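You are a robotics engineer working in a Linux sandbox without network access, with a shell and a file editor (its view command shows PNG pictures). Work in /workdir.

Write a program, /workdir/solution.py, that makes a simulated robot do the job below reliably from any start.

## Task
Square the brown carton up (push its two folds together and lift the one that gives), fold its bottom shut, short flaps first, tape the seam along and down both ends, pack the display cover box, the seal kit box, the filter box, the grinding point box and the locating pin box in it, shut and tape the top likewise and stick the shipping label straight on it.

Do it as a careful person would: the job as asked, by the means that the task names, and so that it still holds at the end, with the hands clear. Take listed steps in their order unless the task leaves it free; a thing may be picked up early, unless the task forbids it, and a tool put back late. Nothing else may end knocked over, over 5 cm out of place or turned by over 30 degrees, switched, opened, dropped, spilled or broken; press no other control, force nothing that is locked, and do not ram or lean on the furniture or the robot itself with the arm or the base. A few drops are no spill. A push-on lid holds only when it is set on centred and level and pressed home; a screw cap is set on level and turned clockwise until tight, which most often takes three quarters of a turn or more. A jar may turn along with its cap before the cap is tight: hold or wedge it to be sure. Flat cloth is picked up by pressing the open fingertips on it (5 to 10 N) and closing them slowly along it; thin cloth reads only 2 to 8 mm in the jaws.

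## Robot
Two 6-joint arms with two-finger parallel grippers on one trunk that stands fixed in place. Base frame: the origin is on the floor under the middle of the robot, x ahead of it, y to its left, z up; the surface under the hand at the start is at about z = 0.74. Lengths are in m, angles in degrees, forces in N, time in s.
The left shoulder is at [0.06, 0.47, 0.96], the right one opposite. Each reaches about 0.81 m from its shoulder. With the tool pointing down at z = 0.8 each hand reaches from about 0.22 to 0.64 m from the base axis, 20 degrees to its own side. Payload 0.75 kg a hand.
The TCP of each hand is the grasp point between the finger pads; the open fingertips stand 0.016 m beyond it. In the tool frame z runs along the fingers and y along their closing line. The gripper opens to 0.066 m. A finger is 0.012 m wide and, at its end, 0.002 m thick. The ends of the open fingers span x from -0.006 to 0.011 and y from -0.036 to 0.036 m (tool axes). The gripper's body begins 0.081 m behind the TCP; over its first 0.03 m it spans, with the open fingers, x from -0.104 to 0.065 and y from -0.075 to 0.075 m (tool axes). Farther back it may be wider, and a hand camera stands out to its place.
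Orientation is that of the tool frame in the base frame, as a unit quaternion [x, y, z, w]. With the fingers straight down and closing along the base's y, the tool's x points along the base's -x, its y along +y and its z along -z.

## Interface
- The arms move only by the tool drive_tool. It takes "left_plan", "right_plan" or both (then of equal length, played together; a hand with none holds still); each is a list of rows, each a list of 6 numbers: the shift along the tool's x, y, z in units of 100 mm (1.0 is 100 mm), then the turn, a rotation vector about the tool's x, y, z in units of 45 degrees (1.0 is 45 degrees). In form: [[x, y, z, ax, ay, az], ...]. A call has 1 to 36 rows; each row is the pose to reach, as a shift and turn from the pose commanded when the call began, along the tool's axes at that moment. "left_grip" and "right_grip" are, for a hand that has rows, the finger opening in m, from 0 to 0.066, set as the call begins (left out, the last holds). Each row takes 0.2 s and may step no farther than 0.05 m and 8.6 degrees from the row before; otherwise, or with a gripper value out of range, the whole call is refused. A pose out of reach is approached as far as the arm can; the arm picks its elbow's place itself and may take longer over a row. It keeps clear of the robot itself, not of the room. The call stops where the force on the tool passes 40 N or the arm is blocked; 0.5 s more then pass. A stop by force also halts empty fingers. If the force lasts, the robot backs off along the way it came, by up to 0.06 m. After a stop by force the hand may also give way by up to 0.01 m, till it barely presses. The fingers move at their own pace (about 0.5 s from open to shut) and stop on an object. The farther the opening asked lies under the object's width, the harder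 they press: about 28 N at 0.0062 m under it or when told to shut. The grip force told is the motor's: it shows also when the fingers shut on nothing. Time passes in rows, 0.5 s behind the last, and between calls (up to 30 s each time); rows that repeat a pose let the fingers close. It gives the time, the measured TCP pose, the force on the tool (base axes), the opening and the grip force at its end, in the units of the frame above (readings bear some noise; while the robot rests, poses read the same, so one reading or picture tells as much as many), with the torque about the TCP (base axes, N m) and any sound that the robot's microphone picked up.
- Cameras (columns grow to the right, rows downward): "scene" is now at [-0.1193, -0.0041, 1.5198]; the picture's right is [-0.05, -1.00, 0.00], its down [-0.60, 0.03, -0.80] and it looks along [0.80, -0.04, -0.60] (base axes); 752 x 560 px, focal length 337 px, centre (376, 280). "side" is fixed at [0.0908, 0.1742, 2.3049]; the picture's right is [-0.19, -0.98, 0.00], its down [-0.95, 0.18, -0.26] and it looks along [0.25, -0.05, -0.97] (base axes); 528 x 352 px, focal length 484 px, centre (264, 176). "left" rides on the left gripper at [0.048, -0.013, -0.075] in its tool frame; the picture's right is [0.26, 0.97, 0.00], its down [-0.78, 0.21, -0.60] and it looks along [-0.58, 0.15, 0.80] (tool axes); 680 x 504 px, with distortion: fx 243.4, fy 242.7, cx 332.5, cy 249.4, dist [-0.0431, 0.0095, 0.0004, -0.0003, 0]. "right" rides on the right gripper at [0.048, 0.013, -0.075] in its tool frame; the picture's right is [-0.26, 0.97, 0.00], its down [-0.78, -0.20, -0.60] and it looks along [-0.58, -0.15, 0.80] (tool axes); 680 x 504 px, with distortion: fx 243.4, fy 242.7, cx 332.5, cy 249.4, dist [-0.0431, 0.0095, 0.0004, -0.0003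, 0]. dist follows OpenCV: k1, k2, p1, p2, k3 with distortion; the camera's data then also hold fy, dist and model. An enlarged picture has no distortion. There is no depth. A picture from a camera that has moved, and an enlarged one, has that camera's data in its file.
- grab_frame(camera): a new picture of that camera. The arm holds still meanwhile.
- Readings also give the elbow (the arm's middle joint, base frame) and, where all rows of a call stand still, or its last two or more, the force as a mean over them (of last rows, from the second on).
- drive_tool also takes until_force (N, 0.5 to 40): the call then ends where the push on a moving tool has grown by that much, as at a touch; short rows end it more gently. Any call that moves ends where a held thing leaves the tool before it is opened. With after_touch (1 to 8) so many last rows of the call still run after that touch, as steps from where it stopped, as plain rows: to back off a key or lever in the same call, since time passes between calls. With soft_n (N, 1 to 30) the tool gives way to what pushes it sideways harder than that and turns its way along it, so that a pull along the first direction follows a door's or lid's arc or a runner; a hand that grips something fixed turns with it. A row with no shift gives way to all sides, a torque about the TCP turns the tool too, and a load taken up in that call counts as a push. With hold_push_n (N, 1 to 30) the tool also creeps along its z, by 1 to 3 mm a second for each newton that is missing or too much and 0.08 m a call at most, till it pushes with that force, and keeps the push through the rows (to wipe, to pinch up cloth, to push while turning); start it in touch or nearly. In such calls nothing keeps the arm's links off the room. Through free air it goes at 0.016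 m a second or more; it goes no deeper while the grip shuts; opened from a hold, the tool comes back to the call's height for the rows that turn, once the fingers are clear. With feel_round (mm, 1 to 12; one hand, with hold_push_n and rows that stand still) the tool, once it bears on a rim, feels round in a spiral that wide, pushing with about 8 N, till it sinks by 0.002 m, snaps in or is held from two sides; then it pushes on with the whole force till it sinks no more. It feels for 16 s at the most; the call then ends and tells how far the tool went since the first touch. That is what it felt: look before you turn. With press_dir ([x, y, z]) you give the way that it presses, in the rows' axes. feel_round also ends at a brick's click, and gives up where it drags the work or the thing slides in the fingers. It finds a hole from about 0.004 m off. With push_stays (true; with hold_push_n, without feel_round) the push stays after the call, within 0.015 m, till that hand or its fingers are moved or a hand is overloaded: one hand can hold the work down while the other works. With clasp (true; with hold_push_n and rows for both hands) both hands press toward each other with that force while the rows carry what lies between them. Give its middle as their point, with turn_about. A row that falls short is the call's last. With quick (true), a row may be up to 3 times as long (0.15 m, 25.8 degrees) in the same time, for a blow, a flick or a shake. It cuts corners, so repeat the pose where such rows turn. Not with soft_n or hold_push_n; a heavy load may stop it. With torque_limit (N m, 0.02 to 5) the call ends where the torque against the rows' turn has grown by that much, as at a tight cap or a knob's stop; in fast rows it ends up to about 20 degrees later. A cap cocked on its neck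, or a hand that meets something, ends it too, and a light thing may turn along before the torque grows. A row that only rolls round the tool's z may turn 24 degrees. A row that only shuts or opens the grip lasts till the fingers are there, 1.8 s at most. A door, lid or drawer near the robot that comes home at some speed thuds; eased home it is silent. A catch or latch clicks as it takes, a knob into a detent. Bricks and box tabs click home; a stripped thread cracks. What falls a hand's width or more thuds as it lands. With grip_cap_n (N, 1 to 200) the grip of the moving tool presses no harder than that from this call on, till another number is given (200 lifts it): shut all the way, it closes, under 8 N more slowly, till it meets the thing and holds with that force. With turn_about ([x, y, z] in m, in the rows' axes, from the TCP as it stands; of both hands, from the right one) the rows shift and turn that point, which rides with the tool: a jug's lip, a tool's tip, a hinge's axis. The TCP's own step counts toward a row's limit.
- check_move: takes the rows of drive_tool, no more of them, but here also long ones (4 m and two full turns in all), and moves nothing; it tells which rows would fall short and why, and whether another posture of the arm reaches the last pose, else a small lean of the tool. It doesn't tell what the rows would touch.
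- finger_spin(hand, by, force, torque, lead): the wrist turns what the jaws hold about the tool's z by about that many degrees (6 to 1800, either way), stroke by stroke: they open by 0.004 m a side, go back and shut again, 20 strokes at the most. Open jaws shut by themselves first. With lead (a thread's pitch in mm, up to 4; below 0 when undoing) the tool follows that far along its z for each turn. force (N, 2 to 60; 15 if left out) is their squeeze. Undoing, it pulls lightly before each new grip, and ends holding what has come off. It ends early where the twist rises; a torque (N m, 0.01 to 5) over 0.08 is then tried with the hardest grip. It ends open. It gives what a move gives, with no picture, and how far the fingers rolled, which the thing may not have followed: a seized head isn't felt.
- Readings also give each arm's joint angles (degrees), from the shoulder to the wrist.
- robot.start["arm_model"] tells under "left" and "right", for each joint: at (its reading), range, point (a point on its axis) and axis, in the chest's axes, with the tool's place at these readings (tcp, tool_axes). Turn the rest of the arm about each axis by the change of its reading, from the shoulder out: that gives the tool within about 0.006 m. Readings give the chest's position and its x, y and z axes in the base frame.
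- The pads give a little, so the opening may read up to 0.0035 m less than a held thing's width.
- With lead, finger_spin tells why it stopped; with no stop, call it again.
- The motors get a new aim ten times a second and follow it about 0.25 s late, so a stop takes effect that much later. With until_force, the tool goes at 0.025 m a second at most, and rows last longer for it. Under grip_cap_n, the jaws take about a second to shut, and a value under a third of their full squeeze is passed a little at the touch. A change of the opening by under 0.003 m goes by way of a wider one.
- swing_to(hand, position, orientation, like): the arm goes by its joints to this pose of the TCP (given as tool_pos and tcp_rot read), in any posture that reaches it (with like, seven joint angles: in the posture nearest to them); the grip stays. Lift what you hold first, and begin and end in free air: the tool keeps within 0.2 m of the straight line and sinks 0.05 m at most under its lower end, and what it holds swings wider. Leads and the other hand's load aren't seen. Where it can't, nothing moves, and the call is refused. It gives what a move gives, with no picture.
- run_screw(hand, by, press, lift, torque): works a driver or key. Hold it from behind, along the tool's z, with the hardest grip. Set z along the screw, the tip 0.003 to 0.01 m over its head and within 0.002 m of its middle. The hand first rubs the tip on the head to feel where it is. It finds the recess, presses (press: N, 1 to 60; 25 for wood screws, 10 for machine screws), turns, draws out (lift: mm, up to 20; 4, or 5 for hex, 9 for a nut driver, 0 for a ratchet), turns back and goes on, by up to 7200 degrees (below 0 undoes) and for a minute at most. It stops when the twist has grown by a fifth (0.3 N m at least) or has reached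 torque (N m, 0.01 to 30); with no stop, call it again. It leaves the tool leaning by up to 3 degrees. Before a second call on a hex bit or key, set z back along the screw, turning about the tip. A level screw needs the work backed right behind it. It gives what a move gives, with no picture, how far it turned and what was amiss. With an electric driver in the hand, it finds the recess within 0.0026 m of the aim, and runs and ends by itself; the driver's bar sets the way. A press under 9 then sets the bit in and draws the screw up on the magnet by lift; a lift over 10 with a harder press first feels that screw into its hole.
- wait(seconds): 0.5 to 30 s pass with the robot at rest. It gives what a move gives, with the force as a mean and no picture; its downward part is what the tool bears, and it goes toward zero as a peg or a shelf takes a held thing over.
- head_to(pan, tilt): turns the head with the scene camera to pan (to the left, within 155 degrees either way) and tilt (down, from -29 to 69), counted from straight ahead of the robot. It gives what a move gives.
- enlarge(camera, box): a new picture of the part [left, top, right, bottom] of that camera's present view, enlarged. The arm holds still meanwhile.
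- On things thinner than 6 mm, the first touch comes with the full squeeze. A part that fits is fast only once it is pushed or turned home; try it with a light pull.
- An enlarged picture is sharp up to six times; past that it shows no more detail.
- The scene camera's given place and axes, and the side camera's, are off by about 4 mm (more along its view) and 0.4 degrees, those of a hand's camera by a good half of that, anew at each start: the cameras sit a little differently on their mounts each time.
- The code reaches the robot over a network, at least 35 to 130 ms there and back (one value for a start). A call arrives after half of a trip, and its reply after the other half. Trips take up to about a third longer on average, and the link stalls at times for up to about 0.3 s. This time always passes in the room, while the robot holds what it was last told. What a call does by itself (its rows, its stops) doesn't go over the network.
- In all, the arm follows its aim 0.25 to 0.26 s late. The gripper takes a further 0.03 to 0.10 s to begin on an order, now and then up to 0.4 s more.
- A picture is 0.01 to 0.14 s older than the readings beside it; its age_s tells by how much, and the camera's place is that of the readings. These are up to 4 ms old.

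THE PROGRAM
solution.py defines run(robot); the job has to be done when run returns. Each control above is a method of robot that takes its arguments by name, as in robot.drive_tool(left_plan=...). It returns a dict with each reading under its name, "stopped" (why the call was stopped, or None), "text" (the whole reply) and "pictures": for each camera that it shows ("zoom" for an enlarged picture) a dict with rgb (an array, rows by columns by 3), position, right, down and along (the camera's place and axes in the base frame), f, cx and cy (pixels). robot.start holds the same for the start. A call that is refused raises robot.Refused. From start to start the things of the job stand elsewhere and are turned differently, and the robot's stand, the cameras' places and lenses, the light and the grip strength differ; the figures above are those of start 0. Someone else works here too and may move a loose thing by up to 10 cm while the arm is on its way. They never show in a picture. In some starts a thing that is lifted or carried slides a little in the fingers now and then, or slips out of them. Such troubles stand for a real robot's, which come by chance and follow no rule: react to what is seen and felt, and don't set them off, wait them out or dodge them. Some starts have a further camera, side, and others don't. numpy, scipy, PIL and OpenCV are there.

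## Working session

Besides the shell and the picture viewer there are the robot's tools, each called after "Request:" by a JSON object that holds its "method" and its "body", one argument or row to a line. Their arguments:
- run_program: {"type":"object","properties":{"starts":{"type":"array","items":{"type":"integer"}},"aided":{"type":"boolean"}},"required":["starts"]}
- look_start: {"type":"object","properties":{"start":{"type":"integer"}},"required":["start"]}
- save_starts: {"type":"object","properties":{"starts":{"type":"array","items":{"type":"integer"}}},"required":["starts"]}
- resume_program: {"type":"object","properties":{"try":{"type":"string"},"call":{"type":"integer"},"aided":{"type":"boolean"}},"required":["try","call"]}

Start 0 reads:
time: 0.0
left_tool_pos: [0.3999, 0.3479, 1.0181]
left_tcp_rot: [0.001, 1.0, 0.003, -0.01]
left_force: [-0.2, 0.2, -0.5]
left_ft_torque: [-0.02, -0.02, -0.03]
left_grip_width: 0.0659
left_finger_force: 0.1
left_joint angles: [19.8, 1.6, 0.0, 96.1, 0.0, 83.5, 19.6]
left_elbow: [0.1239, 0.447, 1.2582]
right_tool_pos: [0.3943, -0.6037, 0.9361]
right_tcp_rot: [0.002, 1.0, 0.005, -0.013]
right_force: [0.3, -0.1, -0.6]
right_ft_torque: [0.01, -0.02, 0.02]
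right_grip_width: 0.0659
right_finger_force: 0.1
right_joint angles: [-21.8, 5.8, 0.0, 107.1, 0.0, 68.7, -21.6]
right_elbow: [0.1429, -0.503, 1.2522]
chest position: [-0.0001, 0.0001, 0.9601]
chest axes: [[1.0, 0.0, 0.0], [0.0, 1.0, 0.0], [0.0, 0.0, 1.0]]
head pan, tilt: [-2.7, 37.2]
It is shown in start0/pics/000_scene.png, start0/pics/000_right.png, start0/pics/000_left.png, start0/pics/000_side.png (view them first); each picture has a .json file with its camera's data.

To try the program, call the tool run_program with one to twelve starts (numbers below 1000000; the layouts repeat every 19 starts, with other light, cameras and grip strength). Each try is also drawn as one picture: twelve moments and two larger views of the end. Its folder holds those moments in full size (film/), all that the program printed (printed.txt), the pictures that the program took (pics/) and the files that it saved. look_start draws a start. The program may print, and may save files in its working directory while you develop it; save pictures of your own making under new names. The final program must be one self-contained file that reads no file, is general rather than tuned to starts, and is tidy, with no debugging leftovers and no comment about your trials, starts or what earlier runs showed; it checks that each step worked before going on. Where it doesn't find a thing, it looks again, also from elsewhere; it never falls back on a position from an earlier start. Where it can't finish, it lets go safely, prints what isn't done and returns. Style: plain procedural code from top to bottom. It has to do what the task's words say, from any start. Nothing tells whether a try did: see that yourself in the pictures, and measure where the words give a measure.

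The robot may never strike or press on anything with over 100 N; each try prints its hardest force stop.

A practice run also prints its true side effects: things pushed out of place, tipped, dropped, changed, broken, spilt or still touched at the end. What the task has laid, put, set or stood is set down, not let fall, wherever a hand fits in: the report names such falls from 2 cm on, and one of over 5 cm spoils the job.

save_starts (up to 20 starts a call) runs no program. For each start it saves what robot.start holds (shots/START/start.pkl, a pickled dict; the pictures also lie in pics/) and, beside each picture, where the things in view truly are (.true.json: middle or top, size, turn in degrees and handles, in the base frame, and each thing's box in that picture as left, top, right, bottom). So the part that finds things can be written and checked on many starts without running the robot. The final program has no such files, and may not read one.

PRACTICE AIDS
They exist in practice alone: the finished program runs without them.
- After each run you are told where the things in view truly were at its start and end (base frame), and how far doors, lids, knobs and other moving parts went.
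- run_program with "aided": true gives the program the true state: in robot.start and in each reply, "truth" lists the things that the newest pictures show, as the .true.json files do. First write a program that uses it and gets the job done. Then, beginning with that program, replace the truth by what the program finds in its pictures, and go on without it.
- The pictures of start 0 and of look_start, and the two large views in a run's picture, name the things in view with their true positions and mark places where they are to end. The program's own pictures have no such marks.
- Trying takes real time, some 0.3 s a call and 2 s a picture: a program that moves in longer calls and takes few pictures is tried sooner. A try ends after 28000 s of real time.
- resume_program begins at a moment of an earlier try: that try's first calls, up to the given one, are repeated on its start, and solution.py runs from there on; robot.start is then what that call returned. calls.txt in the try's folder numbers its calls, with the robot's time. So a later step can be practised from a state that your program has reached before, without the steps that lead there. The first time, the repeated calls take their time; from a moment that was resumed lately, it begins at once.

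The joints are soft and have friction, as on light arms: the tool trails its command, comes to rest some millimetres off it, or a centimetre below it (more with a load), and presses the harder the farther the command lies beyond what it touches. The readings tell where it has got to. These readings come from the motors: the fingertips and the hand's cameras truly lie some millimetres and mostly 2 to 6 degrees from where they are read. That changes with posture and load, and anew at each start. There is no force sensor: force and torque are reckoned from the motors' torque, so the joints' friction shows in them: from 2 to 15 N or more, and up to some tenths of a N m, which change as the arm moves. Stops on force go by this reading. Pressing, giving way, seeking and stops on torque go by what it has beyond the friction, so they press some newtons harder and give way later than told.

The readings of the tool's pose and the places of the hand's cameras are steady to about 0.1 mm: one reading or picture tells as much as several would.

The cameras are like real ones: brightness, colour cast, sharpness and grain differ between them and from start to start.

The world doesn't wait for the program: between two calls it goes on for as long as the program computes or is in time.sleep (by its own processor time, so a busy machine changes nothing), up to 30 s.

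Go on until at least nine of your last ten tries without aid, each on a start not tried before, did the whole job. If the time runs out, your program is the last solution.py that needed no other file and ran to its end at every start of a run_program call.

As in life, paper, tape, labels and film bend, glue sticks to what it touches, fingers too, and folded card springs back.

```bash
cd /workdir; ls -laR . | head -50; for f in start0/pics/*.json; do echo $f; cat $f; echo; done; nproc; free -g
```

```text
.:
total 16
drwxr-xr-x  4 agent agent 4096 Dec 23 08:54 .
drwxr-xr-x 22 root  root  4096 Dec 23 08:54 ..
drwxr-xr-x  2 agent agent 4096 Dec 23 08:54 pics
drwxr-xr-x  3 agent agent 4096 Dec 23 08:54 start0

./pics:
total 8
drwxr-xr-x 2 agent agent 4096 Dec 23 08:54 .
drwxr-xr-x 4 agent agent 4096 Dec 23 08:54 ..

./start0:
total 12
drwxr-xr-x 3 agent agent 4096 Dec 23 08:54 .
drwxr-xr-x 4 agent agent 4096 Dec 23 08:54 ..
drwxr-xr-x 2 agent agent 4096 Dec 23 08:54 pics

./start0/pics:
total 1632
drwxr-xr-x 2 agent agent   4096 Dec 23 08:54 .
drwxr-xr-x 3 agent agent   4096 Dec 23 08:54 ..
-rw-r--r-- 1 agent agent    274 Jan  1  1970 000_left.json
-rw-r--r-- 1 agent agent 412947 Jan  1  1970 000_left.png
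-rw-r--r-- 1 agent agent    277 Jan  1  1970 000_right.json
-rw-r--r-- 1 agent agent 372820 Jan  1  1970 000_right.png
-rw-r--r-- 1 agent agent    201 Jan  1  1970 000_scene.json
-rw-r--r-- 1 agent agent 597632 Jan  1  1970 000_scene.png
-rw-r--r-- 1 agent agent    199 Jan  1  1970 000_side.json
-rw-r--r-- 1 agent agent 254879 Jan  1  1970 000_side.png
start0/pics/000_left.json
{"position": [0.3531, 0.3359, 1.0933], "right": [-0.255, 0.9668, 0.012], "down": [0.7864, 0.2003, 0.5843], "along": [0.5626, 0.1584, -0.8115], "f": 243.4, "cx": 332.5, "cy": 249.4, "fy": 242.7, "dist": [-0.0431, 0.0095, 0.0004, -0.0003, 0], "model": "radial", "age_s": 0.04}
start0/pics/000_right.json
{"position": [0.349, -0.5922, 1.0121], "right": [0.2578, 0.9661, 0.0047], "down": [0.7895, -0.2135, 0.5754], "along": [0.557, -0.1446, -0.8179], "f": 243.4, "cx": 332.5, "cy": 249.4, "fy": 242.7, "dist": [-0.0431, 0.0095, 0.0004, -0.0003, 0], "model": "radial", "age_s": 0.037}
start0/pics/000_scene.json
{"position": [-0.1193, -0.0041, 1.5198], "right": [-0.0467, -0.9989, 0.0], "down": [-0.6037, 0.0282, -0.7967], "along": [0.7958, -0.0372, -0.6044], "f": 337.3, "cx": 376.0, "cy": 280.0, "age_s": 0.035}
start0/pics/000_side.json
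{"position": [0.0908, 0.1742, 2.3049], "right": [-0.1886, -0.9821, 0.0], "down": [-0.9485, 0.1821, -0.2592], "along": [0.2546, -0.0489, -0.9658], "f": 483.6, "cx": 264.0, "cy": 176.0, "age_s": 0.056}
2
               total        used        free      shared  buff/cache   available
Mem:               3           0           3           0           0           3
Swap:              0           0           0
```

View /workdir/start0/pics/000_scene.png

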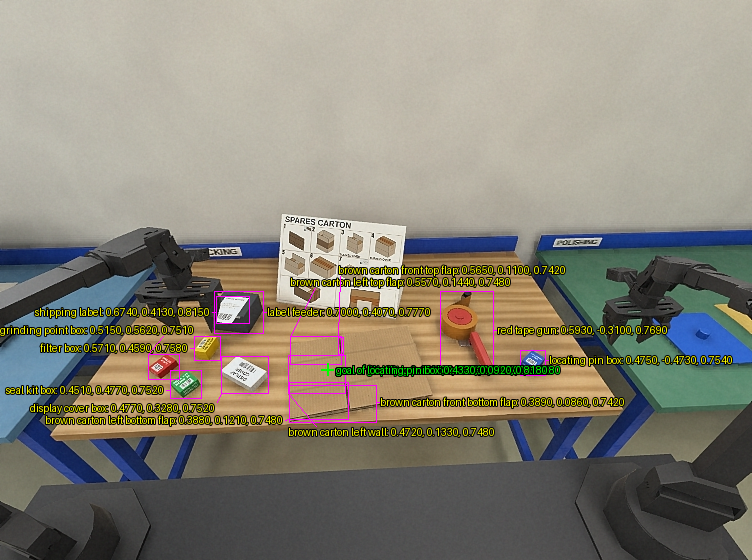

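View /workdir/start0/pics/000_right.png

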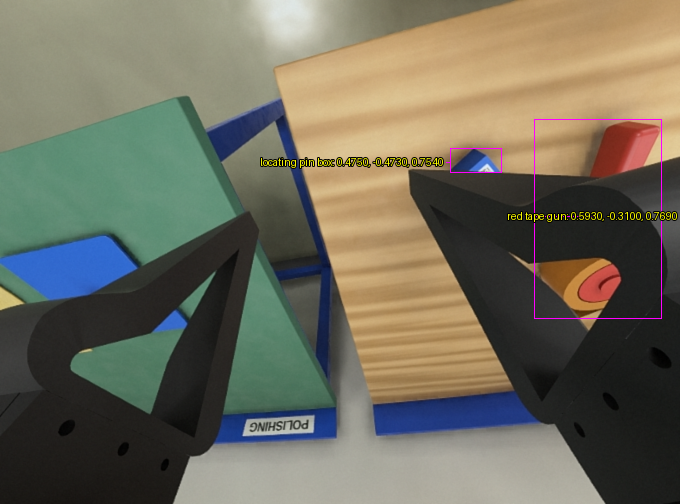

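View /workdir/start0/pics/000_left.png

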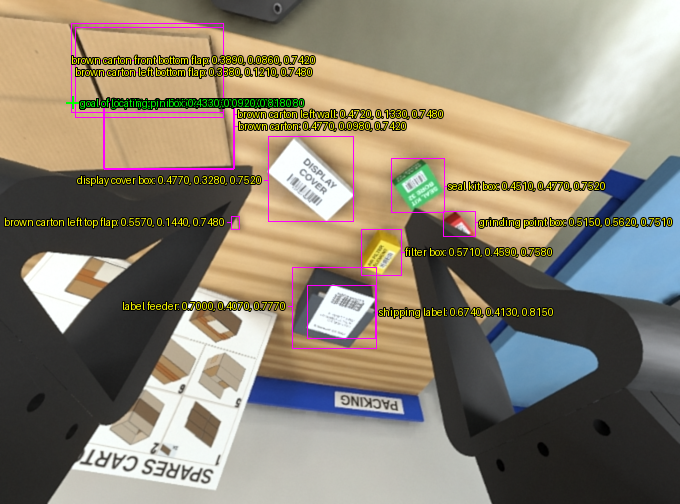

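View /workdir/start0/pics/000_side.png

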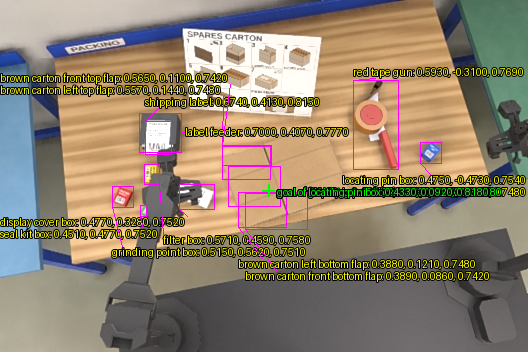

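Request:
{"method": "save_starts", "body": {
  "starts": [0,1,2,3,4,5,6,7,8,9,10,11,12,13,14,15,16,17,18]
}}

```text
shots/0: start.pkl, pics/000_scene.true.json, pics/000_right.true.json, pics/000_left.true.json, pics/000_side.true.json
shots/1: start.pkl, pics/000_scene.true.json, pics/000_right.true.json, pics/000_left.true.json, pics/000_side.true.json
shots/2: start.pkl, pics/000_scene.true.json, pics/000_right.true.json, pics/000_left.true.json, pics/000_side.true.json
shots/3: start.pkl, pics/000_scene.true.json, pics/000_right.true.json, pics/000_left.true.json, pics/000_side.true.json
shots/4: start.pkl, pics/000_scene.true.json, pics/000_right.true.json, pics/000_left.true.json, pics/000_side.true.json
shots/5: start.pkl, pics/000_scene.true.json, pics/000_right.true.json, pics/000_left.true.json, pics/000_side.true.json
shots/6: start.pkl, pics/000_scene.true.json, pics/000_right.true.json, pics/000_left.true.json, pics/000_side.true.json
shots/7: start.pkl, pics/000_scene.true.json, pics/000_right.true.json, pics/000_left.true.json, pics/000_side.true.json
shots/8: start.pkl, pics/000_scene.true.json, pics/000_right.true.json, pics/000_left.true.json, pics/000_side.true.json
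shots/9: start.pkl, pics/000_scene.true.json, pics/000_right.true.json, pics/000_left.true.json, pics/000_side.true.json
shots/10: start.pkl, pics/000_scene.true.json, pics/000_right.true.json, pics/000_left.true.json, pics/000_side.true.json
shots/11: start.pkl, pics/000_scene.true.json, pics/000_right.true.json, pics/000_left.true.json, pics/000_side.true.json
shots/12: start.pkl, pics/000_scene.true.json, pics/000_right.true.json, pics/000_left.true.json, pics/000_side.true.json
shots/13: start.pkl, pics/000_scene.true.json, pics/000_right.true.json, pics/000_left.true.json, pics/000_side.true.json
shots/14: start.pkl, pics/000_scene.true.json, pics/000_right.true.json, pics/000_left.true.json, pics/000_side.true.json
shots/15: start.pkl, pics/000_scene.true.json, pics/000_right.true.json, pics/000_left.true.json, pics/000_side.true.json
shots/16: start.pkl, pics/000_scene.true.json, pics/000_right.true.json, pics/000_left.true.json, pics/000_side.true.json
shots/17: start.pkl, pics/000_scene.true.json, pics/000_right.true.json, pics/000_left.true.json, pics/000_side.true.json
shots/18: start.pkl, pics/000_scene.true.json, pics/000_right.true.json, pics/000_left.true.json, pics/000_side.true.json
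```

```bash
cd /workdir; ls shots/0 shots/0/pics; cat shots/0/pics/000_scene.true.json | python3 -c "
import json,sys
d=json.load(sys.stdin)
for t in (d if isinstance(d,list) else d.items()): print(t)
"; python3 -c "
import pickle
d=pickle.load(open('shots/0/start.pkl','rb'))
for k,v in d.items():
    if k=='pictures':
        for c,p in v.items(): print(c,{a:(b if a!='rgb' else b.shape) for a,b in p.items()})
    else: print(k,':',v)
"
```

```text
shots/0:
pics
start.pkl

shots/0/pics:
000_left.json
000_left.png
000_left.true.json
000_right.json
000_right.png
000_right.true.json
000_scene.json
000_scene.png
000_scene.true.json
000_side.json
000_side.png
000_side.true.json
('time_s', 0.0)
('things', [{'name': 'brown carton', 'centre': [0.477, 0.098, 0.742], 'size': [0.22, 0.101, 0.004], 'yaw': -82.0, 'tilt': 0, 'foot_top_z': [0.74, 0.743]}, {'name': 'display cover box', 'centre': [0.477, 0.328, 0.752], 'size': [0.11, 0.058, 0.024], 'yaw': 59.0, 'tilt': 0, 'foot_top_z': [0.74, 0.764], 'box': [221, 356, 268, 393]}, {'name': 'brown carton inside', 'top': [0.433, 0.092, 0.818], 'size': [0.208, 0.138], 'yaw': -82.0}, {'name': 'seal kit box', 'centre': [0.451, 0.477, 0.752], 'size': [0.05, 0.05, 0.025], 'yaw': -38.0, 'tilt': 0, 'foot_top_z': [0.74, 0.765], 'box': [170, 370, 201, 398]}, {'name': 'filter box', 'centre': [0.571, 0.459, 0.758], 'size': [0.06, 0.036, 0.036], 'yaw': 168.0, 'tilt': 0, 'foot_top_z': [0.74, 0.776], 'box': [194, 336, 220, 360]}, {'name': 'grinding point box', 'centre': [0.515, 0.562, 0.751], 'size': [0.045, 0.055, 0.022], 'yaw': -122.0, 'tilt': 0, 'foot_top_z': [0.74, 0.762], 'box': [148, 354, 179, 379]}, {'name': 'locating pin box', 'centre': [0.475, -0.473, 0.754], 'size': [0.04, 0.055, 0.028], 'yaw': -141.0, 'tilt': 0, 'foot_top_z': [0.74, 0.768],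 'box': [520, 350, 545, 375]}, {'name': 'shipping label', 'centre': [0.674, 0.413, 0.815], 'size': [0.076, 0.114, 0.0], 'yaw': -101.0, 'tilt': 0, 'foot_top_z': [0.814, 0.816], 'box': [216, 296, 249, 323]}, {'name': 'brown carton left bottom flap', 'centre': [0.388, 0.121, 0.748], 'handles': [[0.362, 0.093, 0.749]], 'moves': 'turns', 'axis': [0.14, -0.99, 0.03], 'pivot': [0.426, 0.126, 0.748], 'now': 0.0, 'shut_open': [90.0, 0.0], 'box': [289, 382, 348, 419]}, {'name': 'brown carton left wall', 'centre': [0.472, 0.133, 0.748], 'moves': 'turns', 'axis': [-0.99, -0.14, 0.0], 'pivot': [0.483, 0.058, 0.749], 'now': 2.0, 'shut_open': [90.0, 0.0], 'box': [288, 355, 345, 393]}, {'name': 'brown carton left top flap', 'centre': [0.557, 0.144, 0.748], 'handles': [[0.586, 0.148, 0.748]], 'moves': 'turns', 'axis': [-0.14, 0.99, -0.03], 'pivot': [0.519, 0.139, 0.748], 'now': 0.0, 'shut_open': [90.0, 0.0], 'box': [290, 336, 341, 364]}, {'name': 'brown carton front bottom flap', 'centre': [0.389, 0.086, 0.742], 'handles': [[0.355, 0.117, 0.742]], 'moves': 'turns', 'axis': [-0.14, 0.99, 0.0], 'pivot': [0.427, 0.091, 0.742], 'now': 0.0, 'shut_open': [90.0, 0.0], 'box': [289, 385, 376, 422]}, {'name': 'label feeder', 'centre': [0.7, 0.407, 0.777], 'size': [0.12, 0.118, 0.075], 'yaw': -101.0, 'tilt': 0, 'foot_top_z': [0.74, 0.815], 'box': [214, 291, 263, 333]}, {'name': 'brown carton front top flap', 'centre': [0.565, 0.11, 0.742], 'handles': [[0.595, 0.114, 0.742]], 'moves': 'turns', 'axis': [0.14, -0.99, 0.0], 'pivot': [0.527, 0.105, 0.742], 'now': 0.0, 'shut_open': [90.0, 0.0], 'box': [338, 337, 343, 354]}, {'name': 'red tape gun', 'centre': [0.593, -0.31, 0.769], 'size': [0.307, 0.125, 0.058], 'yaw': 3.0, 'tilt': 0, 'foot_top_z': [0.74, 0.798], 'handles': [[0.501, -0.332, 0.769]], 'box':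 [440, 291, 493, 374]}])
stopped : None
text : time: 0.0
left_tool_pos: [0.3999, 0.3479, 1.0181]
left_tcp_rot: [0.001, 1.0, 0.003, -0.01]
left_force: [-0.2, 0.2, -0.5]
left_ft_torque: [-0.02, -0.02, -0.03]
left_grip_width: 0.0659
left_finger_force: 0.1
left_joint angles: [19.8, 1.6, 0.0, 96.1, 0.0, 83.5, 19.6]
left_elbow: [0.1239, 0.447, 1.2582]
right_tool_pos: [0.3943, -0.6037, 0.9361]
right_tcp_rot: [0.002, 1.0, 0.005, -0.013]
right_force: [0.3, -0.1, -0.6]
right_ft_torque: [0.01, -0.02, 0.02]
right_grip_width: 0.0659
right_finger_force: 0.1
right_joint angles: [-21.8, 5.8, 0.0, 107.1, 0.0, 68.7, -21.6]
right_elbow: [0.1429, -0.503, 1.2522]
chest position: [-0.0001, 0.0001, 0.9601]
chest axes: [[1.0, 0.0, 0.0], [0.0, 1.0, 0.0], [0.0, 0.0, 1.0]]
head pan, tilt: [-2.7, 37.2]
time : 0.0
left_tool_pos : [0.3999, 0.3479, 1.0181]
left_tcp_rot : [0.001, 1.0, 0.003, -0.01]
left_force : [-0.2, 0.2, -0.5]
left_ft_torque : [-0.02, -0.02, -0.03]
left_grip_width : 0.0659
left_finger_force : 0.1
left_joint angles : [19.8, 1.6, 0.0, 96.1, 0.0, 83.5, 19.6]
left_elbow : [0.1239, 0.447, 1.2582]
right_tool_pos : [0.3943, -0.6037, 0.9361]
right_tcp_rot : [0.002, 1.0, 0.005, -0.013]
right_force : [0.3, -0.1, -0.6]
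right_ft_torque : [0.01, -0.02, 0.02]
right_grip_width : 0.0659
right_finger_force : 0.1
right_joint angles : [-21.8, 5.8, 0.0, 107.1, 0.0, 68.7, -21.6]
right_elbow : [0.1429, -0.503, 1.2522]
chest position : [-0.0001, 0.0001, 0.9601]
chest axes : [[1.0, 0.0, 0.0], [0.0, 1.0, 0.0], [0.0, 0.0, 1.0]]
head pan, tilt : [-2.7, 37.2]
scene {'position': array([-0.1193, -0.0041,  1.5198]), 'right': array([-0.0467, -0.9989,  0.    ]), 'down': array([-0.6037,  0.0282, -0.7967]), 'along': array([ 0.7958, -0.0372, -0.6044]), 'f': 337.3, 'cx': 376.0, 'cy': 280.0, 'age_s': 0.035, 'rgb': (560, 752, 3)}
right {'position': array([ 0.349 , -0.5922,  1.0121]), 'right': array([0.2578, 0.9661, 0.0047]), 'down': array([ 0.7895, -0.2135,  0.5754]), 'along': array([ 0.557 , -0.1446, -0.8179]), 'f': 243.4, 'cx': 332.5, 'cy': 249.4, 'fy': 242.7, 'dist': array([-0.0431,  0.0095,  0.0004, -0.0003,  0.    ]), 'model': 'radial', 'age_s': 0.037, 'rgb': (504, 680, 3)}
left {'position': array([0.3531, 0.3359, 1.0933]), 'right': array([-0.255 ,  0.9668,  0.012 ]), 'down': array([0.7864, 0.2003, 0.5843]), 'along': array([ 0.5626,  0.1584, -0.8115]), 'f': 243.4, 'cx': 332.5, 'cy': 249.4, 'fy': 242.7, 'dist': array([-0.0431,  0.0095,  0.0004, -0.0003,  0.    ]), 'model': 'radial', 'age_s': 0.04, 'rgb': (504, 680, 3)}
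side {'position': array([0.0908, 0.1742, 2.3049]), 'right': array([-0.1886, -0.9821,  0.    ]), 'down': array([-0.9485,  0.1821, -0.2592]), 'along': array([ 0.2546, -0.0489, -0.9658]), 'f': 483.6, 'cx': 264.0, 'cy': 176.0, 'age_s': 0.056, 'rgb': (352, 528, 3)}
arm_model : {'left': {'at': [19.76, 1.6, 0.0, 96.15, 0.04, 83.48, 19.58], 'range': [[-175.0, 175.0], [-104.0, 70.0], [0.0, 0.0], [2.0, 178.0], [-175.0, 175.0], [-105.0, 126.0], [-175.0, 175.0]], 'point': [[0.06, 0.47, -0.048], [0.06, 0.47, 0.0], [0.06, 0.47, 0.0], [0.1239, 0.447, 0.2982], [0.3104, 0.3801, 0.2713], [0.4037, 0.3466, 0.2578], [0.4016, 0.3473, 0.1531]], 'axis': [[0.0, 0.0, -1.0], [0.338, 0.9411, 0.0], [0.0, 0.0, 0.0], [0.338, 0.9411, 0.0], [-0.9325, 0.3349, 0.1348], [0.3379, 0.9412, -0.0006], [0.0203, -0.0066, 0.9998]], 'slides': [False, False, False, False, False, False, False], 'tcp': [0.3997, 0.3479, 0.0581], 'tool_axes': [[-0.9998, 0.0021, 0.0196], [0.0023, 1.0, 0.0066], [-0.0195, 0.0066, -0.9998]]}, 'right': {'at': [-21.79, 5.79, 0.0, 107.11, -0.03, 68.74, -21.64], 'range': [[-175.0, 175.0], [-104.0, 70.0], [0.0, 0.0], [2.0, 178.0], [-175.0, 175.0], [-105.0, 126.0], [-175.0, 175.0]], 'point': [[0.06, -0.47, -0.0481], [0.06, -0.47, 0.0], [0.06, -0.47, 0.0], [0.1431, -0.5032, 0.2925], [0.3142, -0.5716, 0.2146], [0.3997, -0.6058, 0.1757], [0.3969, -0.6047, 0.071]], 'axis': [[0.0, 0.0, 1.0], [0.3711, 0.9286, 0.0], [0.0, 0.0, 0.0], [0.3711, 0.9286, 0.0], [0.8554, -0.3419, -0.3892], [0.371, 0.9287, -0.0005], [-0.0269, 0.0102, -0.9996]], 'slides': [False, False, False, False, False, False, False], 'tcp': [0.3944, -0.6037, -0.0239], 'tool_axes': [[-0.9997, 0.0031, 0.0261], [0.0033, 0.9999, 0.0101], [-0.0261, 0.0102, -0.9996]]}}
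```

```bash
cd /workdir; python3 -c "
import json,pickle,numpy as np
for s in range(19):
    d=pickle.load(open(f'shots/{s}/start.pkl','rb'))
    print('=====',s, d['left_tool_pos'],d['right_tool_pos'],d['head pan, tilt'],d['chest position'],d['pictures']['scene']['position'],d['pictures']['scene']['f'], d['pictures']['left']['f'])
    T={}
    for c in ['scene','side','left','right']:
        try:
            for t in json.load(open(f'shots/{s}/pics/000_{c}.true.json'))['things']: T[t['name']]=t
        except Exception as e: print(e)
    for n,t in T.items():
        if 'flap' in n: continue
        print('  ',n,t.get('centre',t.get('top')),t.get('size'),t.get('yaw'),t.get('handles',''),t.get('pivot',''),t.get('now',''))
"
```

```text
===== 0 [0.3999, 0.3479, 1.0181] [0.3943, -0.6037, 0.9361] [-2.7, 37.2] [-0.0001, 0.0001, 0.9601] [-0.1193 -0.0041  1.5198] 337.3 243.4
   brown carton [0.477, 0.098, 0.742] [0.22, 0.101, 0.004] -82.0   
   display cover box [0.477, 0.328, 0.752] [0.11, 0.058, 0.024] 59.0   
   brown carton inside [0.433, 0.092, 0.818] [0.208, 0.138] -82.0   
   seal kit box [0.451, 0.477, 0.752] [0.05, 0.05, 0.025] -38.0   
   filter box [0.571, 0.459, 0.758] [0.06, 0.036, 0.036] 168.0   
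   grinding point box [0.515, 0.562, 0.751] [0.045, 0.055, 0.022] -122.0   
   locating pin box [0.475, -0.473, 0.754] [0.04, 0.055, 0.028] -141.0   
   shipping label [0.674, 0.413, 0.815] [0.076, 0.114, 0.0] -101.0   
   brown carton left wall [0.472, 0.133, 0.748] None None  [0.483, 0.058, 0.749] 2.0
   label feeder [0.7, 0.407, 0.777] [0.12, 0.118, 0.075] -101.0   
   red tape gun [0.593, -0.31, 0.769] [0.307, 0.125, 0.058] 3.0 [[0.501, -0.332, 0.769]]  
===== 1 [0.3316, 0.4176, 1.0101] [0.2859, 0.0138, 0.9455] [1.0, 40.9] [-0.0001, 0.0, 0.9599] [-0.1217  0.0016  1.5141] 329.0 243.4
   display cover box [0.549, 0.441, 0.752] [0.11, 0.058, 0.024] 48.0   
   brown carton inside [0.444, 0.165, 0.818] [0.208, 0.138] -87.0   
   seal kit box [0.703, 0.211, 0.752] [0.05, 0.05, 0.025] 19.0   
   filter box [0.455, 0.586, 0.758] [0.06, 0.036, 0.036] 146.0   
   grinding point box [0.44, 0.333, 0.751] [0.045, 0.055, 0.022] 132.0   
   locating pin box [0.478, -0.398, 0.754] [0.04, 0.055, 0.028] -130.0   
   shipping label [0.673, 0.417, 0.815] [0.076, 0.114, 0.0] -80.0   
   brown carton back wall [0.497, 0.018, 0.751] None None  [0.502, -0.092, 0.749] 178.0
   brown carton left wall [0.487, 0.202, 0.748] None None  [0.491, 0.127, 0.749] 2.0
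   label feeder [0.699, 0.421, 0.777] [0.12, 0.118, 0.075] -80.0   
===== 2 [0.3493, 0.382, 1.0781] [0.2868, -0.0182, 1.0495] [5.9, 55.2] [-0.0001, -0.0, 0.9603] [-0.1348  0.0075  1.4943] 374.5 243.4
   brown carton [0.465, 0.125, 0.742] [0.22, 0.101, 0.004] -90.0   
   display cover box [0.344, 0.31, 0.752] [0.11, 0.058, 0.024] -98.0   
   brown carton inside [0.42, 0.125, 0.818] [0.208, 0.138] -90.0   
   seal kit box [0.67, 0.221, 0.752] [0.05, 0.05, 0.025] -18.0   
   filter box [0.489, 0.428, 0.758] [0.06, 0.036, 0.036] -147.0   
   grinding point box [0.357, 0.568, 0.751] [0.045, 0.055, 0.022] 152.0   
   locating pin box [0.484, -0.443, 0.754] [0.04, 0.055, 0.028] -180.0   
   shipping label [0.6, 0.37, 0.815] [0.076, 0.114, 0.0] -90.0   
   brown carton back wall [0.465, -0.025, 0.751] None None  [0.465, -0.135, 0.749] 178.0
   brown carton left wall [0.465, 0.16, 0.748] None None  [0.465, 0.085, 0.749] 2.0
   label feeder [0.626, 0.37, 0.777] [0.12, 0.118, 0.075] -90.0   
===== 3 [0.4316, 0.3444, 1.0004] [0.3455, -0.068, 0.9934] [-7.6, 53.6] [0.0002, 0.0001, 0.9601] [-0.1334 -0.0099  1.4964] 284.9 243.4
   brown carton [0.462, 0.083, 0.742] [0.22, 0.101, 0.004] -81.0   
   display cover box [0.542, 0.396, 0.752] [0.11, 0.058, 0.024] 148.0   
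   brown carton inside [0.418, 0.076, 0.818] [0.208, 0.138] -81.0   
   seal kit box [0.595, 0.288, 0.752] [0.05, 0.05, 0.025] -13.0   
   filter box [0.68, 0.16, 0.758] [0.06, 0.036, 0.036] 85.0   
   grinding point box [0.583, 0.532, 0.751] [0.045, 0.055, 0.022] -148.0   
   locating pin box [0.517, -0.459, 0.754] [0.04, 0.055, 0.028] -40.0   
   shipping label [0.709, 0.371, 0.815] [0.076, 0.114, 0.0] -80.0   
   brown carton back wall [0.484, -0.065, 0.751] None None  [0.501, -0.174, 0.749] 178.0
   brown carton left wall [0.456, 0.118, 0.748] None None  [0.468, 0.043, 0.749] 2.0
===== 4 [0.3364, 0.3639, 0.994] [0.3966, -0.5978, 0.9364] [3.1, 43.2] [0.0001, 0.0, 0.96] [-0.1235  0.0047  1.5108] 383.4 243.4
   brown carton [0.43, 0.108, 0.742] [0.22, 0.101, 0.004] -76.0   
   display cover box [0.411, 0.339, 0.752] [0.11, 0.058, 0.024] 91.0   
   brown carton inside [0.387, 0.097, 0.818] [0.208, 0.138] -76.0   
   seal kit box [0.406, 0.563, 0.752] [0.05, 0.05, 0.025] 169.0   
   filter box [0.53, 0.32, 0.758] [0.06, 0.036, 0.036] -117.0   
   grinding point box [0.512, 0.51, 0.751] [0.045, 0.055, 0.022] -171.0   
   locating pin box [0.477, -0.409, 0.754] [0.04, 0.055, 0.028] 41.0   
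   shipping label [0.695, 0.338, 0.815] [0.076, 0.114, 0.0] -82.0   
   brown carton left wall [0.422, 0.142, 0.748] None None  [0.44, 0.069, 0.749] 2.0
   red tape gun [0.571, -0.255, 0.769] [0.307, 0.125, 0.058] 4.0 [[0.479, -0.279, 0.769]]  
   label feeder [0.721, 0.342, 0.777] [0.12, 0.118, 0.075] -82.0   
===== 5 [0.383, 0.3561, 1.0019] [0.3508, -0.0204, 0.9762] [1.4, 50.2] [-0.0001, 0.0, 0.9601] [-0.1295  0.0019  1.5009] 354.2 243.4
   brown carton [0.395, 0.077, 0.742] [0.22, 0.101, 0.004] -82.0   
   display cover box [0.472, 0.318, 0.752] [0.11, 0.058, 0.024] -164.0   
   brown carton inside [0.351, 0.07, 0.818] [0.208, 0.138] -82.0   
   seal kit box [0.377, 0.444, 0.752] [0.05, 0.05, 0.025] 110.0   
   filter box [0.346, 0.322, 0.758] [0.06, 0.036, 0.036] 103.0   
   grinding point box [0.402, 0.533, 0.751] [0.045, 0.055, 0.022] 24.0   
   locating pin box [0.341, -0.448, 0.754] [0.04, 0.055, 0.028] -9.0   
   shipping label [0.682, 0.29, 0.815] [0.076, 0.114, 0.0] -117.0   
   brown carton back wall [0.416, -0.072, 0.751] None None  [0.432, -0.18, 0.749] 178.0
   brown carton left wall [0.39, 0.111, 0.748] None None  [0.4, 0.037, 0.749] 2.0
===== 6 [0.343, 0.3256, 1.0541] [0.3508, -0.0256, 1.0206] [4.8, 55.7] [-0.0, -0.0, 0.9601] [-0.1351  0.0061  1.4938] 336.3 243.4
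   brown carton [0.465, 0.125, 0.742] [0.22, 0.101, 0.004] -90.0   
   display cover box [0.365, 0.35, 0.752] [0.11, 0.058, 0.024] -90.0   
   brown carton inside [0.42, 0.125, 0.818] [0.208, 0.138] -90.0   
   seal kit box [0.402, 0.515, 0.752] [0.05, 0.05, 0.025] 23.0   
   filter box [0.654, 0.24, 0.758] [0.06, 0.036, 0.036] 138.0   
   grinding point box [0.444, 0.39, 0.751] [0.045, 0.055, 0.022] 73.0   
   locating pin box [0.373, -0.477, 0.754] [0.04, 0.055, 0.028] 142.0   
   shipping label [0.6, 0.37, 0.815] [0.076, 0.114, 0.0] -90.0   
   brown carton back wall [0.465, -0.025, 0.751] None None  [0.465, -0.135, 0.749] 178.0
   brown carton left wall [0.465, 0.16, 0.748] None None  [0.465, 0.085, 0.749] 2.0
===== 7 [0.3671, 0.4193, 1.0268] [0.2844, 0.0273, 0.9451] [10.5, 55.6] [0.0001, -0.0002, 0.9599] [-0.1361  0.0132  1.4938] 336.3 243.4
   brown carton [0.371, 0.109, 0.742] [0.22, 0.101, 0.004] -76.0   
   display cover box [0.329, 0.358, 0.752] [0.11, 0.058, 0.024] 135.0   
   brown carton inside [0.327, 0.098, 0.818] [0.208, 0.138] -76.0   
   seal kit box [0.508, 0.529, 0.752] [0.05, 0.05, 0.025] 23.0   
   filter box [0.439, 0.35, 0.758] [0.06, 0.036, 0.036] -18.0   
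   grinding point box [0.332, 0.599, 0.751] [0.045, 0.055, 0.022] -13.0   
   locating pin box [0.335, -0.425, 0.754] [0.04, 0.055, 0.028] 119.0   
   shipping label [0.614, 0.334, 0.815] [0.076, 0.114, 0.0] -80.0   
   brown carton back wall [0.407, -0.037, 0.751] None None  [0.434, -0.143, 0.749] 178.0
   brown carton left wall [0.362, 0.143, 0.748] None None  [0.38, 0.07, 0.749] 2.0
===== 8 [0.3342, 0.4286, 1.0421] [0.2855, 0.0193, 0.945] [0.2, 49.6] [-0.0, 0.0001, 0.9599] [-1.2880e-01  3.0000e-04  1.5017e+00] 364.2 243.4
   brown carton [0.326, 0.074, 0.742] [0.22, 0.101, 0.004] -93.0   
   display cover box [0.287, 0.354, 0.752] [0.11, 0.058, 0.024] 143.0   
   brown carton inside [0.281, 0.077, 0.818] [0.208, 0.138] -93.0   
   seal kit box [0.412, 0.31, 0.752] [0.05, 0.05, 0.025] 110.0   
   filter box [0.281, 0.502, 0.758] [0.06, 0.036, 0.036] 167.0   
   grinding point box [0.397, 0.41, 0.751] [0.045, 0.055, 0.022] 158.0   
   locating pin box [0.263, -0.501, 0.754] [0.04, 0.055, 0.028] 116.0   
   shipping label [0.521, 0.345, 0.815] [0.076, 0.114, 0.0] -65.0   
   brown carton back wall [0.317, -0.075, 0.751] None None  [0.31, -0.185, 0.749] 178.0
   brown carton left wall [0.328, 0.109, 0.748] None None  [0.323, 0.035, 0.749] 2.0
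===== 9 [0.3294, 0.3526, 0.9887] [0.2869, 0.0011, 0.9993] [6.2, 47.7] [-0.0003, 0.0001, 0.9601] [-0.1275  0.0087  1.5044] 354.3 243.4
   brown carton [0.365, 0.125, 0.742] [0.22, 0.101, 0.004] -90.0   
   display cover box [0.272, 0.505, 0.752] [0.11, 0.058, 0.024] -140.0   
   brown carton inside [0.32, 0.125, 0.818] [0.208, 0.138] -90.0   
   seal kit box [0.482, 0.479, 0.752] [0.05, 0.05, 0.025] 111.0   
   filter box [0.377, 0.296, 0.758] [0.06, 0.036, 0.036] -62.0   
   grinding point box [0.383, 0.47, 0.751] [0.045, 0.055, 0.022] 166.0   
   locating pin box [0.348, -0.465, 0.754] [0.04, 0.055, 0.028] 28.0   
   shipping label [0.5, 0.37, 0.815] [0.076, 0.114, 0.0] -90.0   
   brown carton back wall [0.365, -0.025, 0.751] None None  [0.365, -0.135, 0.749] 178.0
   label feeder [0.526, 0.37, 0.777] [0.12, 0.118, 0.075] -90.0   
   brown carton left wall [0.365, 0.16, 0.748] None None  [0.365, 0.085, 0.749] 2.0
===== 10 [0.4044, 0.3504, 1.0427] [0.3507, -0.0154, 0.9738] [-6.4, 57.6] [0.0002, 0.0, 0.9599] [-0.1374 -0.0079  1.4914] 308.1 243.4
   brown carton [0.452, 0.093, 0.742] [0.22, 0.101, 0.004] -97.0   
   display cover box [0.434, 0.333, 0.752] [0.11, 0.058, 0.024] -156.0   
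   brown carton inside [0.408, 0.098, 0.818] [0.208, 0.138] -97.0   
   seal kit box [0.307, 0.432, 0.752] [0.05, 0.05, 0.025] -101.0   
   filter box [0.448, 0.479, 0.758] [0.06, 0.036, 0.036] -98.0   
   grinding point box [0.291, 0.316, 0.751] [0.045, 0.055, 0.022] 115.0   
   locating pin box [0.354, -0.518, 0.754] [0.04, 0.055, 0.028] -25.0   
   shipping label [0.603, 0.327, 0.815] [0.076, 0.114, 0.0] -106.0   
   brown carton back wall [0.433, -0.056, 0.751] None None  [0.419, -0.165, 0.749] 178.0
   brown carton left wall [0.456, 0.127, 0.748] None None  [0.447, 0.053, 0.749] 2.0
===== 11 [0.3729, 0.3969, 0.9913] [0.2846, 0.0283, 0.9453] [8.2, 48.9] [0.0001, 0.0002, 0.96] [-0.129   0.0113  1.5027] 343.5 243.4
   brown carton [0.39, 0.129, 0.742] [0.22, 0.101, 0.004] -109.0   
   display cover box [0.257, 0.438, 0.752] [0.11, 0.058, 0.024] -25.0   
   brown carton inside [0.348, 0.144, 0.818] [0.208, 0.138] -109.0   
   seal kit box [0.412, 0.317, 0.752] [0.05, 0.05, 0.025] -158.0   
   filter box [0.385, 0.464, 0.758] [0.06, 0.036, 0.036] 51.0   
   grinding point box [0.244, 0.567, 0.751] [0.045, 0.055, 0.022] 132.0   
   locating pin box [0.292, -0.447, 0.754] [0.04, 0.055, 0.028] -122.0   
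   shipping label [0.5, 0.37, 0.815] [0.076, 0.114, 0.0] -90.0   
   brown carton back wall [0.341, -0.012, 0.751] None None  [0.304, -0.116, 0.749] 178.0
   label feeder [0.526, 0.37, 0.777] [0.12, 0.118, 0.075] -90.0   
   brown carton left wall [0.402, 0.162, 0.748] None None  [0.377, 0.092, 0.749] 2.0
===== 12 [0.3625, 0.3234, 1.063] [0.2873, -0.0201, 1.0742] [3.8, 53.3] [-0.0001, -0.0002, 0.9601] [-0.1326  0.005   1.4968] 378.8 243.4
   brown carton [0.465, 0.125, 0.742] [0.22, 0.101, 0.004] -90.0   
   display cover box [0.383, 0.32, 0.752] [0.11, 0.058, 0.024] -40.0   
   brown carton inside [0.42, 0.125, 0.818] [0.208, 0.138] -90.0   
   seal kit box [0.651, 0.262, 0.752] [0.05, 0.05, 0.025] 109.0   
   filter box [0.344, 0.464, 0.758] [0.06, 0.036, 0.036] -49.0   
   grinding point box [0.521, 0.486, 0.751] [0.045, 0.055, 0.022] -145.0   
   locating pin box [0.466, -0.43, 0.754] [0.04, 0.055, 0.028] 52.0   
   shipping label [0.6, 0.37, 0.815] [0.076, 0.114, 0.0] -90.0   
   brown carton left wall [0.465, 0.16, 0.748] None None  [0.465, 0.085, 0.749] 2.0
   brown carton back wall [0.465, -0.025, 0.751] None None  [0.465, -0.135, 0.749] 178.0
   label feeder [0.626, 0.37, 0.777] [0.12, 0.118, 0.075] -90.0   
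===== 13 [0.4132, 0.4201, 0.98] [0.2871, -0.0151, 1.033] [2.7, 58.9] [0.0, 0.0, 0.9599] [-0.1385  0.0033  1.4898] 381.5 243.4
   brown carton [0.465, 0.125, 0.742] [0.22, 0.101, 0.004] -90.0   
   display cover box [0.365, 0.35, 0.752] [0.11, 0.058, 0.024] -90.0   
   brown carton inside [0.42, 0.125, 0.818] [0.208, 0.138] -90.0   
   seal kit box [0.448, 0.422, 0.752] [0.05, 0.05, 0.025] 3.0   
   filter box [0.468, 0.499, 0.758] [0.06, 0.036, 0.036] 61.0   
   grinding point box [0.48, 0.349, 0.751] [0.045, 0.055, 0.022] 47.0   
   locating pin box [0.341, -0.442, 0.754] [0.04, 0.055, 0.028] 92.0   
   shipping label [0.6, 0.37, 0.815] [0.076, 0.114, 0.0] -90.0   
   label feeder [0.626, 0.37, 0.777] [0.12, 0.118, 0.075] -90.0   
   brown carton back wall [0.465, -0.025, 0.751] None None  [0.465, -0.135, 0.749] 178.0
   brown carton left wall [0.465, 0.16, 0.748] None None  [0.465, 0.085, 0.749] 2.0
===== 14 [0.3436, 0.4282, 0.9883] [0.2853, 0.0187, 0.9454] [6.5, 46.6] [0.0, -0.0001, 0.96] [-0.1267  0.0092  1.5059] 330.9 243.4
   brown carton [0.465, 0.125, 0.742] [0.22, 0.101, 0.004] -90.0   
   display cover box [0.48, 0.433, 0.752] [0.11, 0.058, 0.024] -44.0   
   brown carton inside [0.42, 0.125, 0.818] [0.208, 0.138] -90.0   
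   seal kit box [0.522, 0.284, 0.752] [0.05, 0.05, 0.025] -87.0   
   filter box [0.339, 0.564, 0.758] [0.06, 0.036, 0.036] 50.0   
   grinding point box [0.378, 0.313, 0.751] [0.045, 0.055, 0.022] 41.0   
   locating pin box [0.401, -0.451, 0.754] [0.04, 0.055, 0.028] -22.0   
   shipping label [0.6, 0.37, 0.815] [0.076, 0.114, 0.0] -90.0   
   brown carton back wall [0.465, -0.025, 0.751] None None  [0.465, -0.135, 0.749] 178.0
   brown carton left wall [0.465, 0.16, 0.748] None None  [0.465, 0.085, 0.749] 2.0
===== 15 [0.4073, 0.3096, 1.055] [0.3492, -0.0389, 0.9889] [-1.4, 61.1] [-0.0001, -0.0001, 0.9601] [-0.141  -0.0016  1.4873] 319.0 243.4
   brown carton [0.446, 0.079, 0.742] [0.22, 0.101, 0.004] -81.0   
   display cover box [0.379, 0.319, 0.752] [0.11, 0.058, 0.024] 9.0   
   brown carton inside [0.402, 0.072, 0.818] [0.208, 0.138] -81.0   
   seal kit box [0.481, 0.312, 0.752] [0.05, 0.05, 0.025] -176.0   
   filter box [0.471, 0.428, 0.758] [0.06, 0.036, 0.036] 67.0   
   grinding point box [0.415, 0.546, 0.751] [0.045, 0.055, 0.022] -83.0   
   locating pin box [0.383, -0.492, 0.754] [0.04, 0.055, 0.028] -99.0   
   shipping label [0.609, 0.33, 0.815] [0.076, 0.114, 0.0] -70.0   
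   brown carton back wall [0.47, -0.069, 0.751] None None  [0.488, -0.177, 0.749] 178.0
   brown carton left wall [0.44, 0.114, 0.748] None None  [0.452, 0.04, 0.749] 2.0
===== 16 [0.3617, 0.424, 1.056] [0.285, 0.0268, 0.9734] [-3.5, 52.9] [-0.0, 0.0, 0.9599] [-0.1322 -0.0045  1.4973] 331.1 243.4
   brown carton [0.358, 0.083, 0.742] [0.22, 0.101, 0.004] -92.0   
   display cover box [0.354, 0.332, 0.752] [0.11, 0.058, 0.024] -74.0   
   brown carton inside [0.313, 0.084, 0.818] [0.208, 0.138] -92.0   
   seal kit box [0.46, 0.492, 0.752] [0.05, 0.05, 0.025] -147.0   
   filter box [0.48, 0.368, 0.758] [0.06, 0.036, 0.036] 174.0   
   grinding point box [0.339, 0.46, 0.751] [0.045, 0.055, 0.022] -42.0   
   locating pin box [0.304, -0.471, 0.754] [0.04, 0.055, 0.028] 162.0   
   shipping label [0.611, 0.327, 0.815] [0.076, 0.114, 0.0] -80.0   
   brown carton back wall [0.353, -0.067, 0.751] None None  [0.349, -0.177, 0.749] 178.0
   brown carton left wall [0.359, 0.118, 0.748] None None  [0.357, 0.043, 0.749] 2.0
===== 17 [0.3585, 0.3139, 0.9924] [0.3496, -0.0367, 1.009] [3.4, 50.1] [0.0, -0.0001, 0.9599] [-0.1294  0.0047  1.5011] 362.7 243.4
   brown carton [0.437, 0.112, 0.742] [0.22, 0.101, 0.004] -87.0   
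   display cover box [0.492, 0.309, 0.752] [0.11, 0.058, 0.024] -161.0   
   brown carton inside [0.392, 0.109, 0.818] [0.208, 0.138] -87.0   
   seal kit box [0.536, 0.424, 0.752] [0.05, 0.05, 0.025] 140.0   
   filter box [0.518, 0.53, 0.758] [0.06, 0.036, 0.036] -127.0   
   grinding point box [0.382, 0.364, 0.751] [0.045, 0.055, 0.022] -30.0   
   locating pin box [0.553, -0.531, 0.754] [0.04, 0.055, 0.028] -135.0   
   shipping label [0.683, 0.262, 0.815] [0.076, 0.114, 0.0] -69.0   
   brown carton back wall [0.444, -0.038, 0.751] None None  [0.45, -0.148, 0.749] 178.0
   brown carton left wall [0.435, 0.147, 0.748] None None  [0.439, 0.072, 0.749] 2.0
===== 18 [0.3564, 0.4096, 1.0094] [0.2864, 0.0126, 0.9455] [0.9, 53.8] [-0.0, -0.0, 0.9599] [-1.3300e-01  1.3000e-03  1.4961e+00] 341.6 243.4
   brown carton [0.459, 0.122, 0.742] [0.22, 0.101, 0.004] -94.0   
   display cover box [0.423, 0.344, 0.752] [0.11, 0.058, 0.024] -42.0   
   brown carton inside [0.415, 0.125, 0.818] [0.208, 0.138] -94.0   
   seal kit box [0.579, 0.313, 0.752] [0.05, 0.05, 0.025] -53.0   
   filter box [0.486, 0.58, 0.758] [0.06, 0.036, 0.036] -156.0   
   grinding point box [0.403, 0.455, 0.751] [0.045, 0.055, 0.022] -161.0   
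   locating pin box [0.458, -0.461, 0.754] [0.04, 0.055, 0.028] -55.0   
   shipping label [0.715, 0.374, 0.815] [0.076, 0.114, 0.0] -121.0   
   brown carton back wall [0.449, -0.028, 0.751] None None  [0.441, -0.138, 0.749] 178.0
   brown carton left wall [0.462, 0.157, 0.748] None None  [0.456, 0.082, 0.749] 2.0
```

```bash
cd /workdir; python3 -c "
from PIL import Image
ims=[Image.open(f'shots/{s}/pics/000_scene.png').crop((60,170,700,480)) for s in range(19)]
W,H=ims[0].size
for k in range(2):
    M=Image.new('RGB',(W*3,H*4))
    for i,im in enumerate(ims[k*12:k*12+12]): M.paste(im,((i%3)*W,(i//3)*H))
    M.save(f'/tmp/m{k}.png')
"
```

```text
(no output)
```

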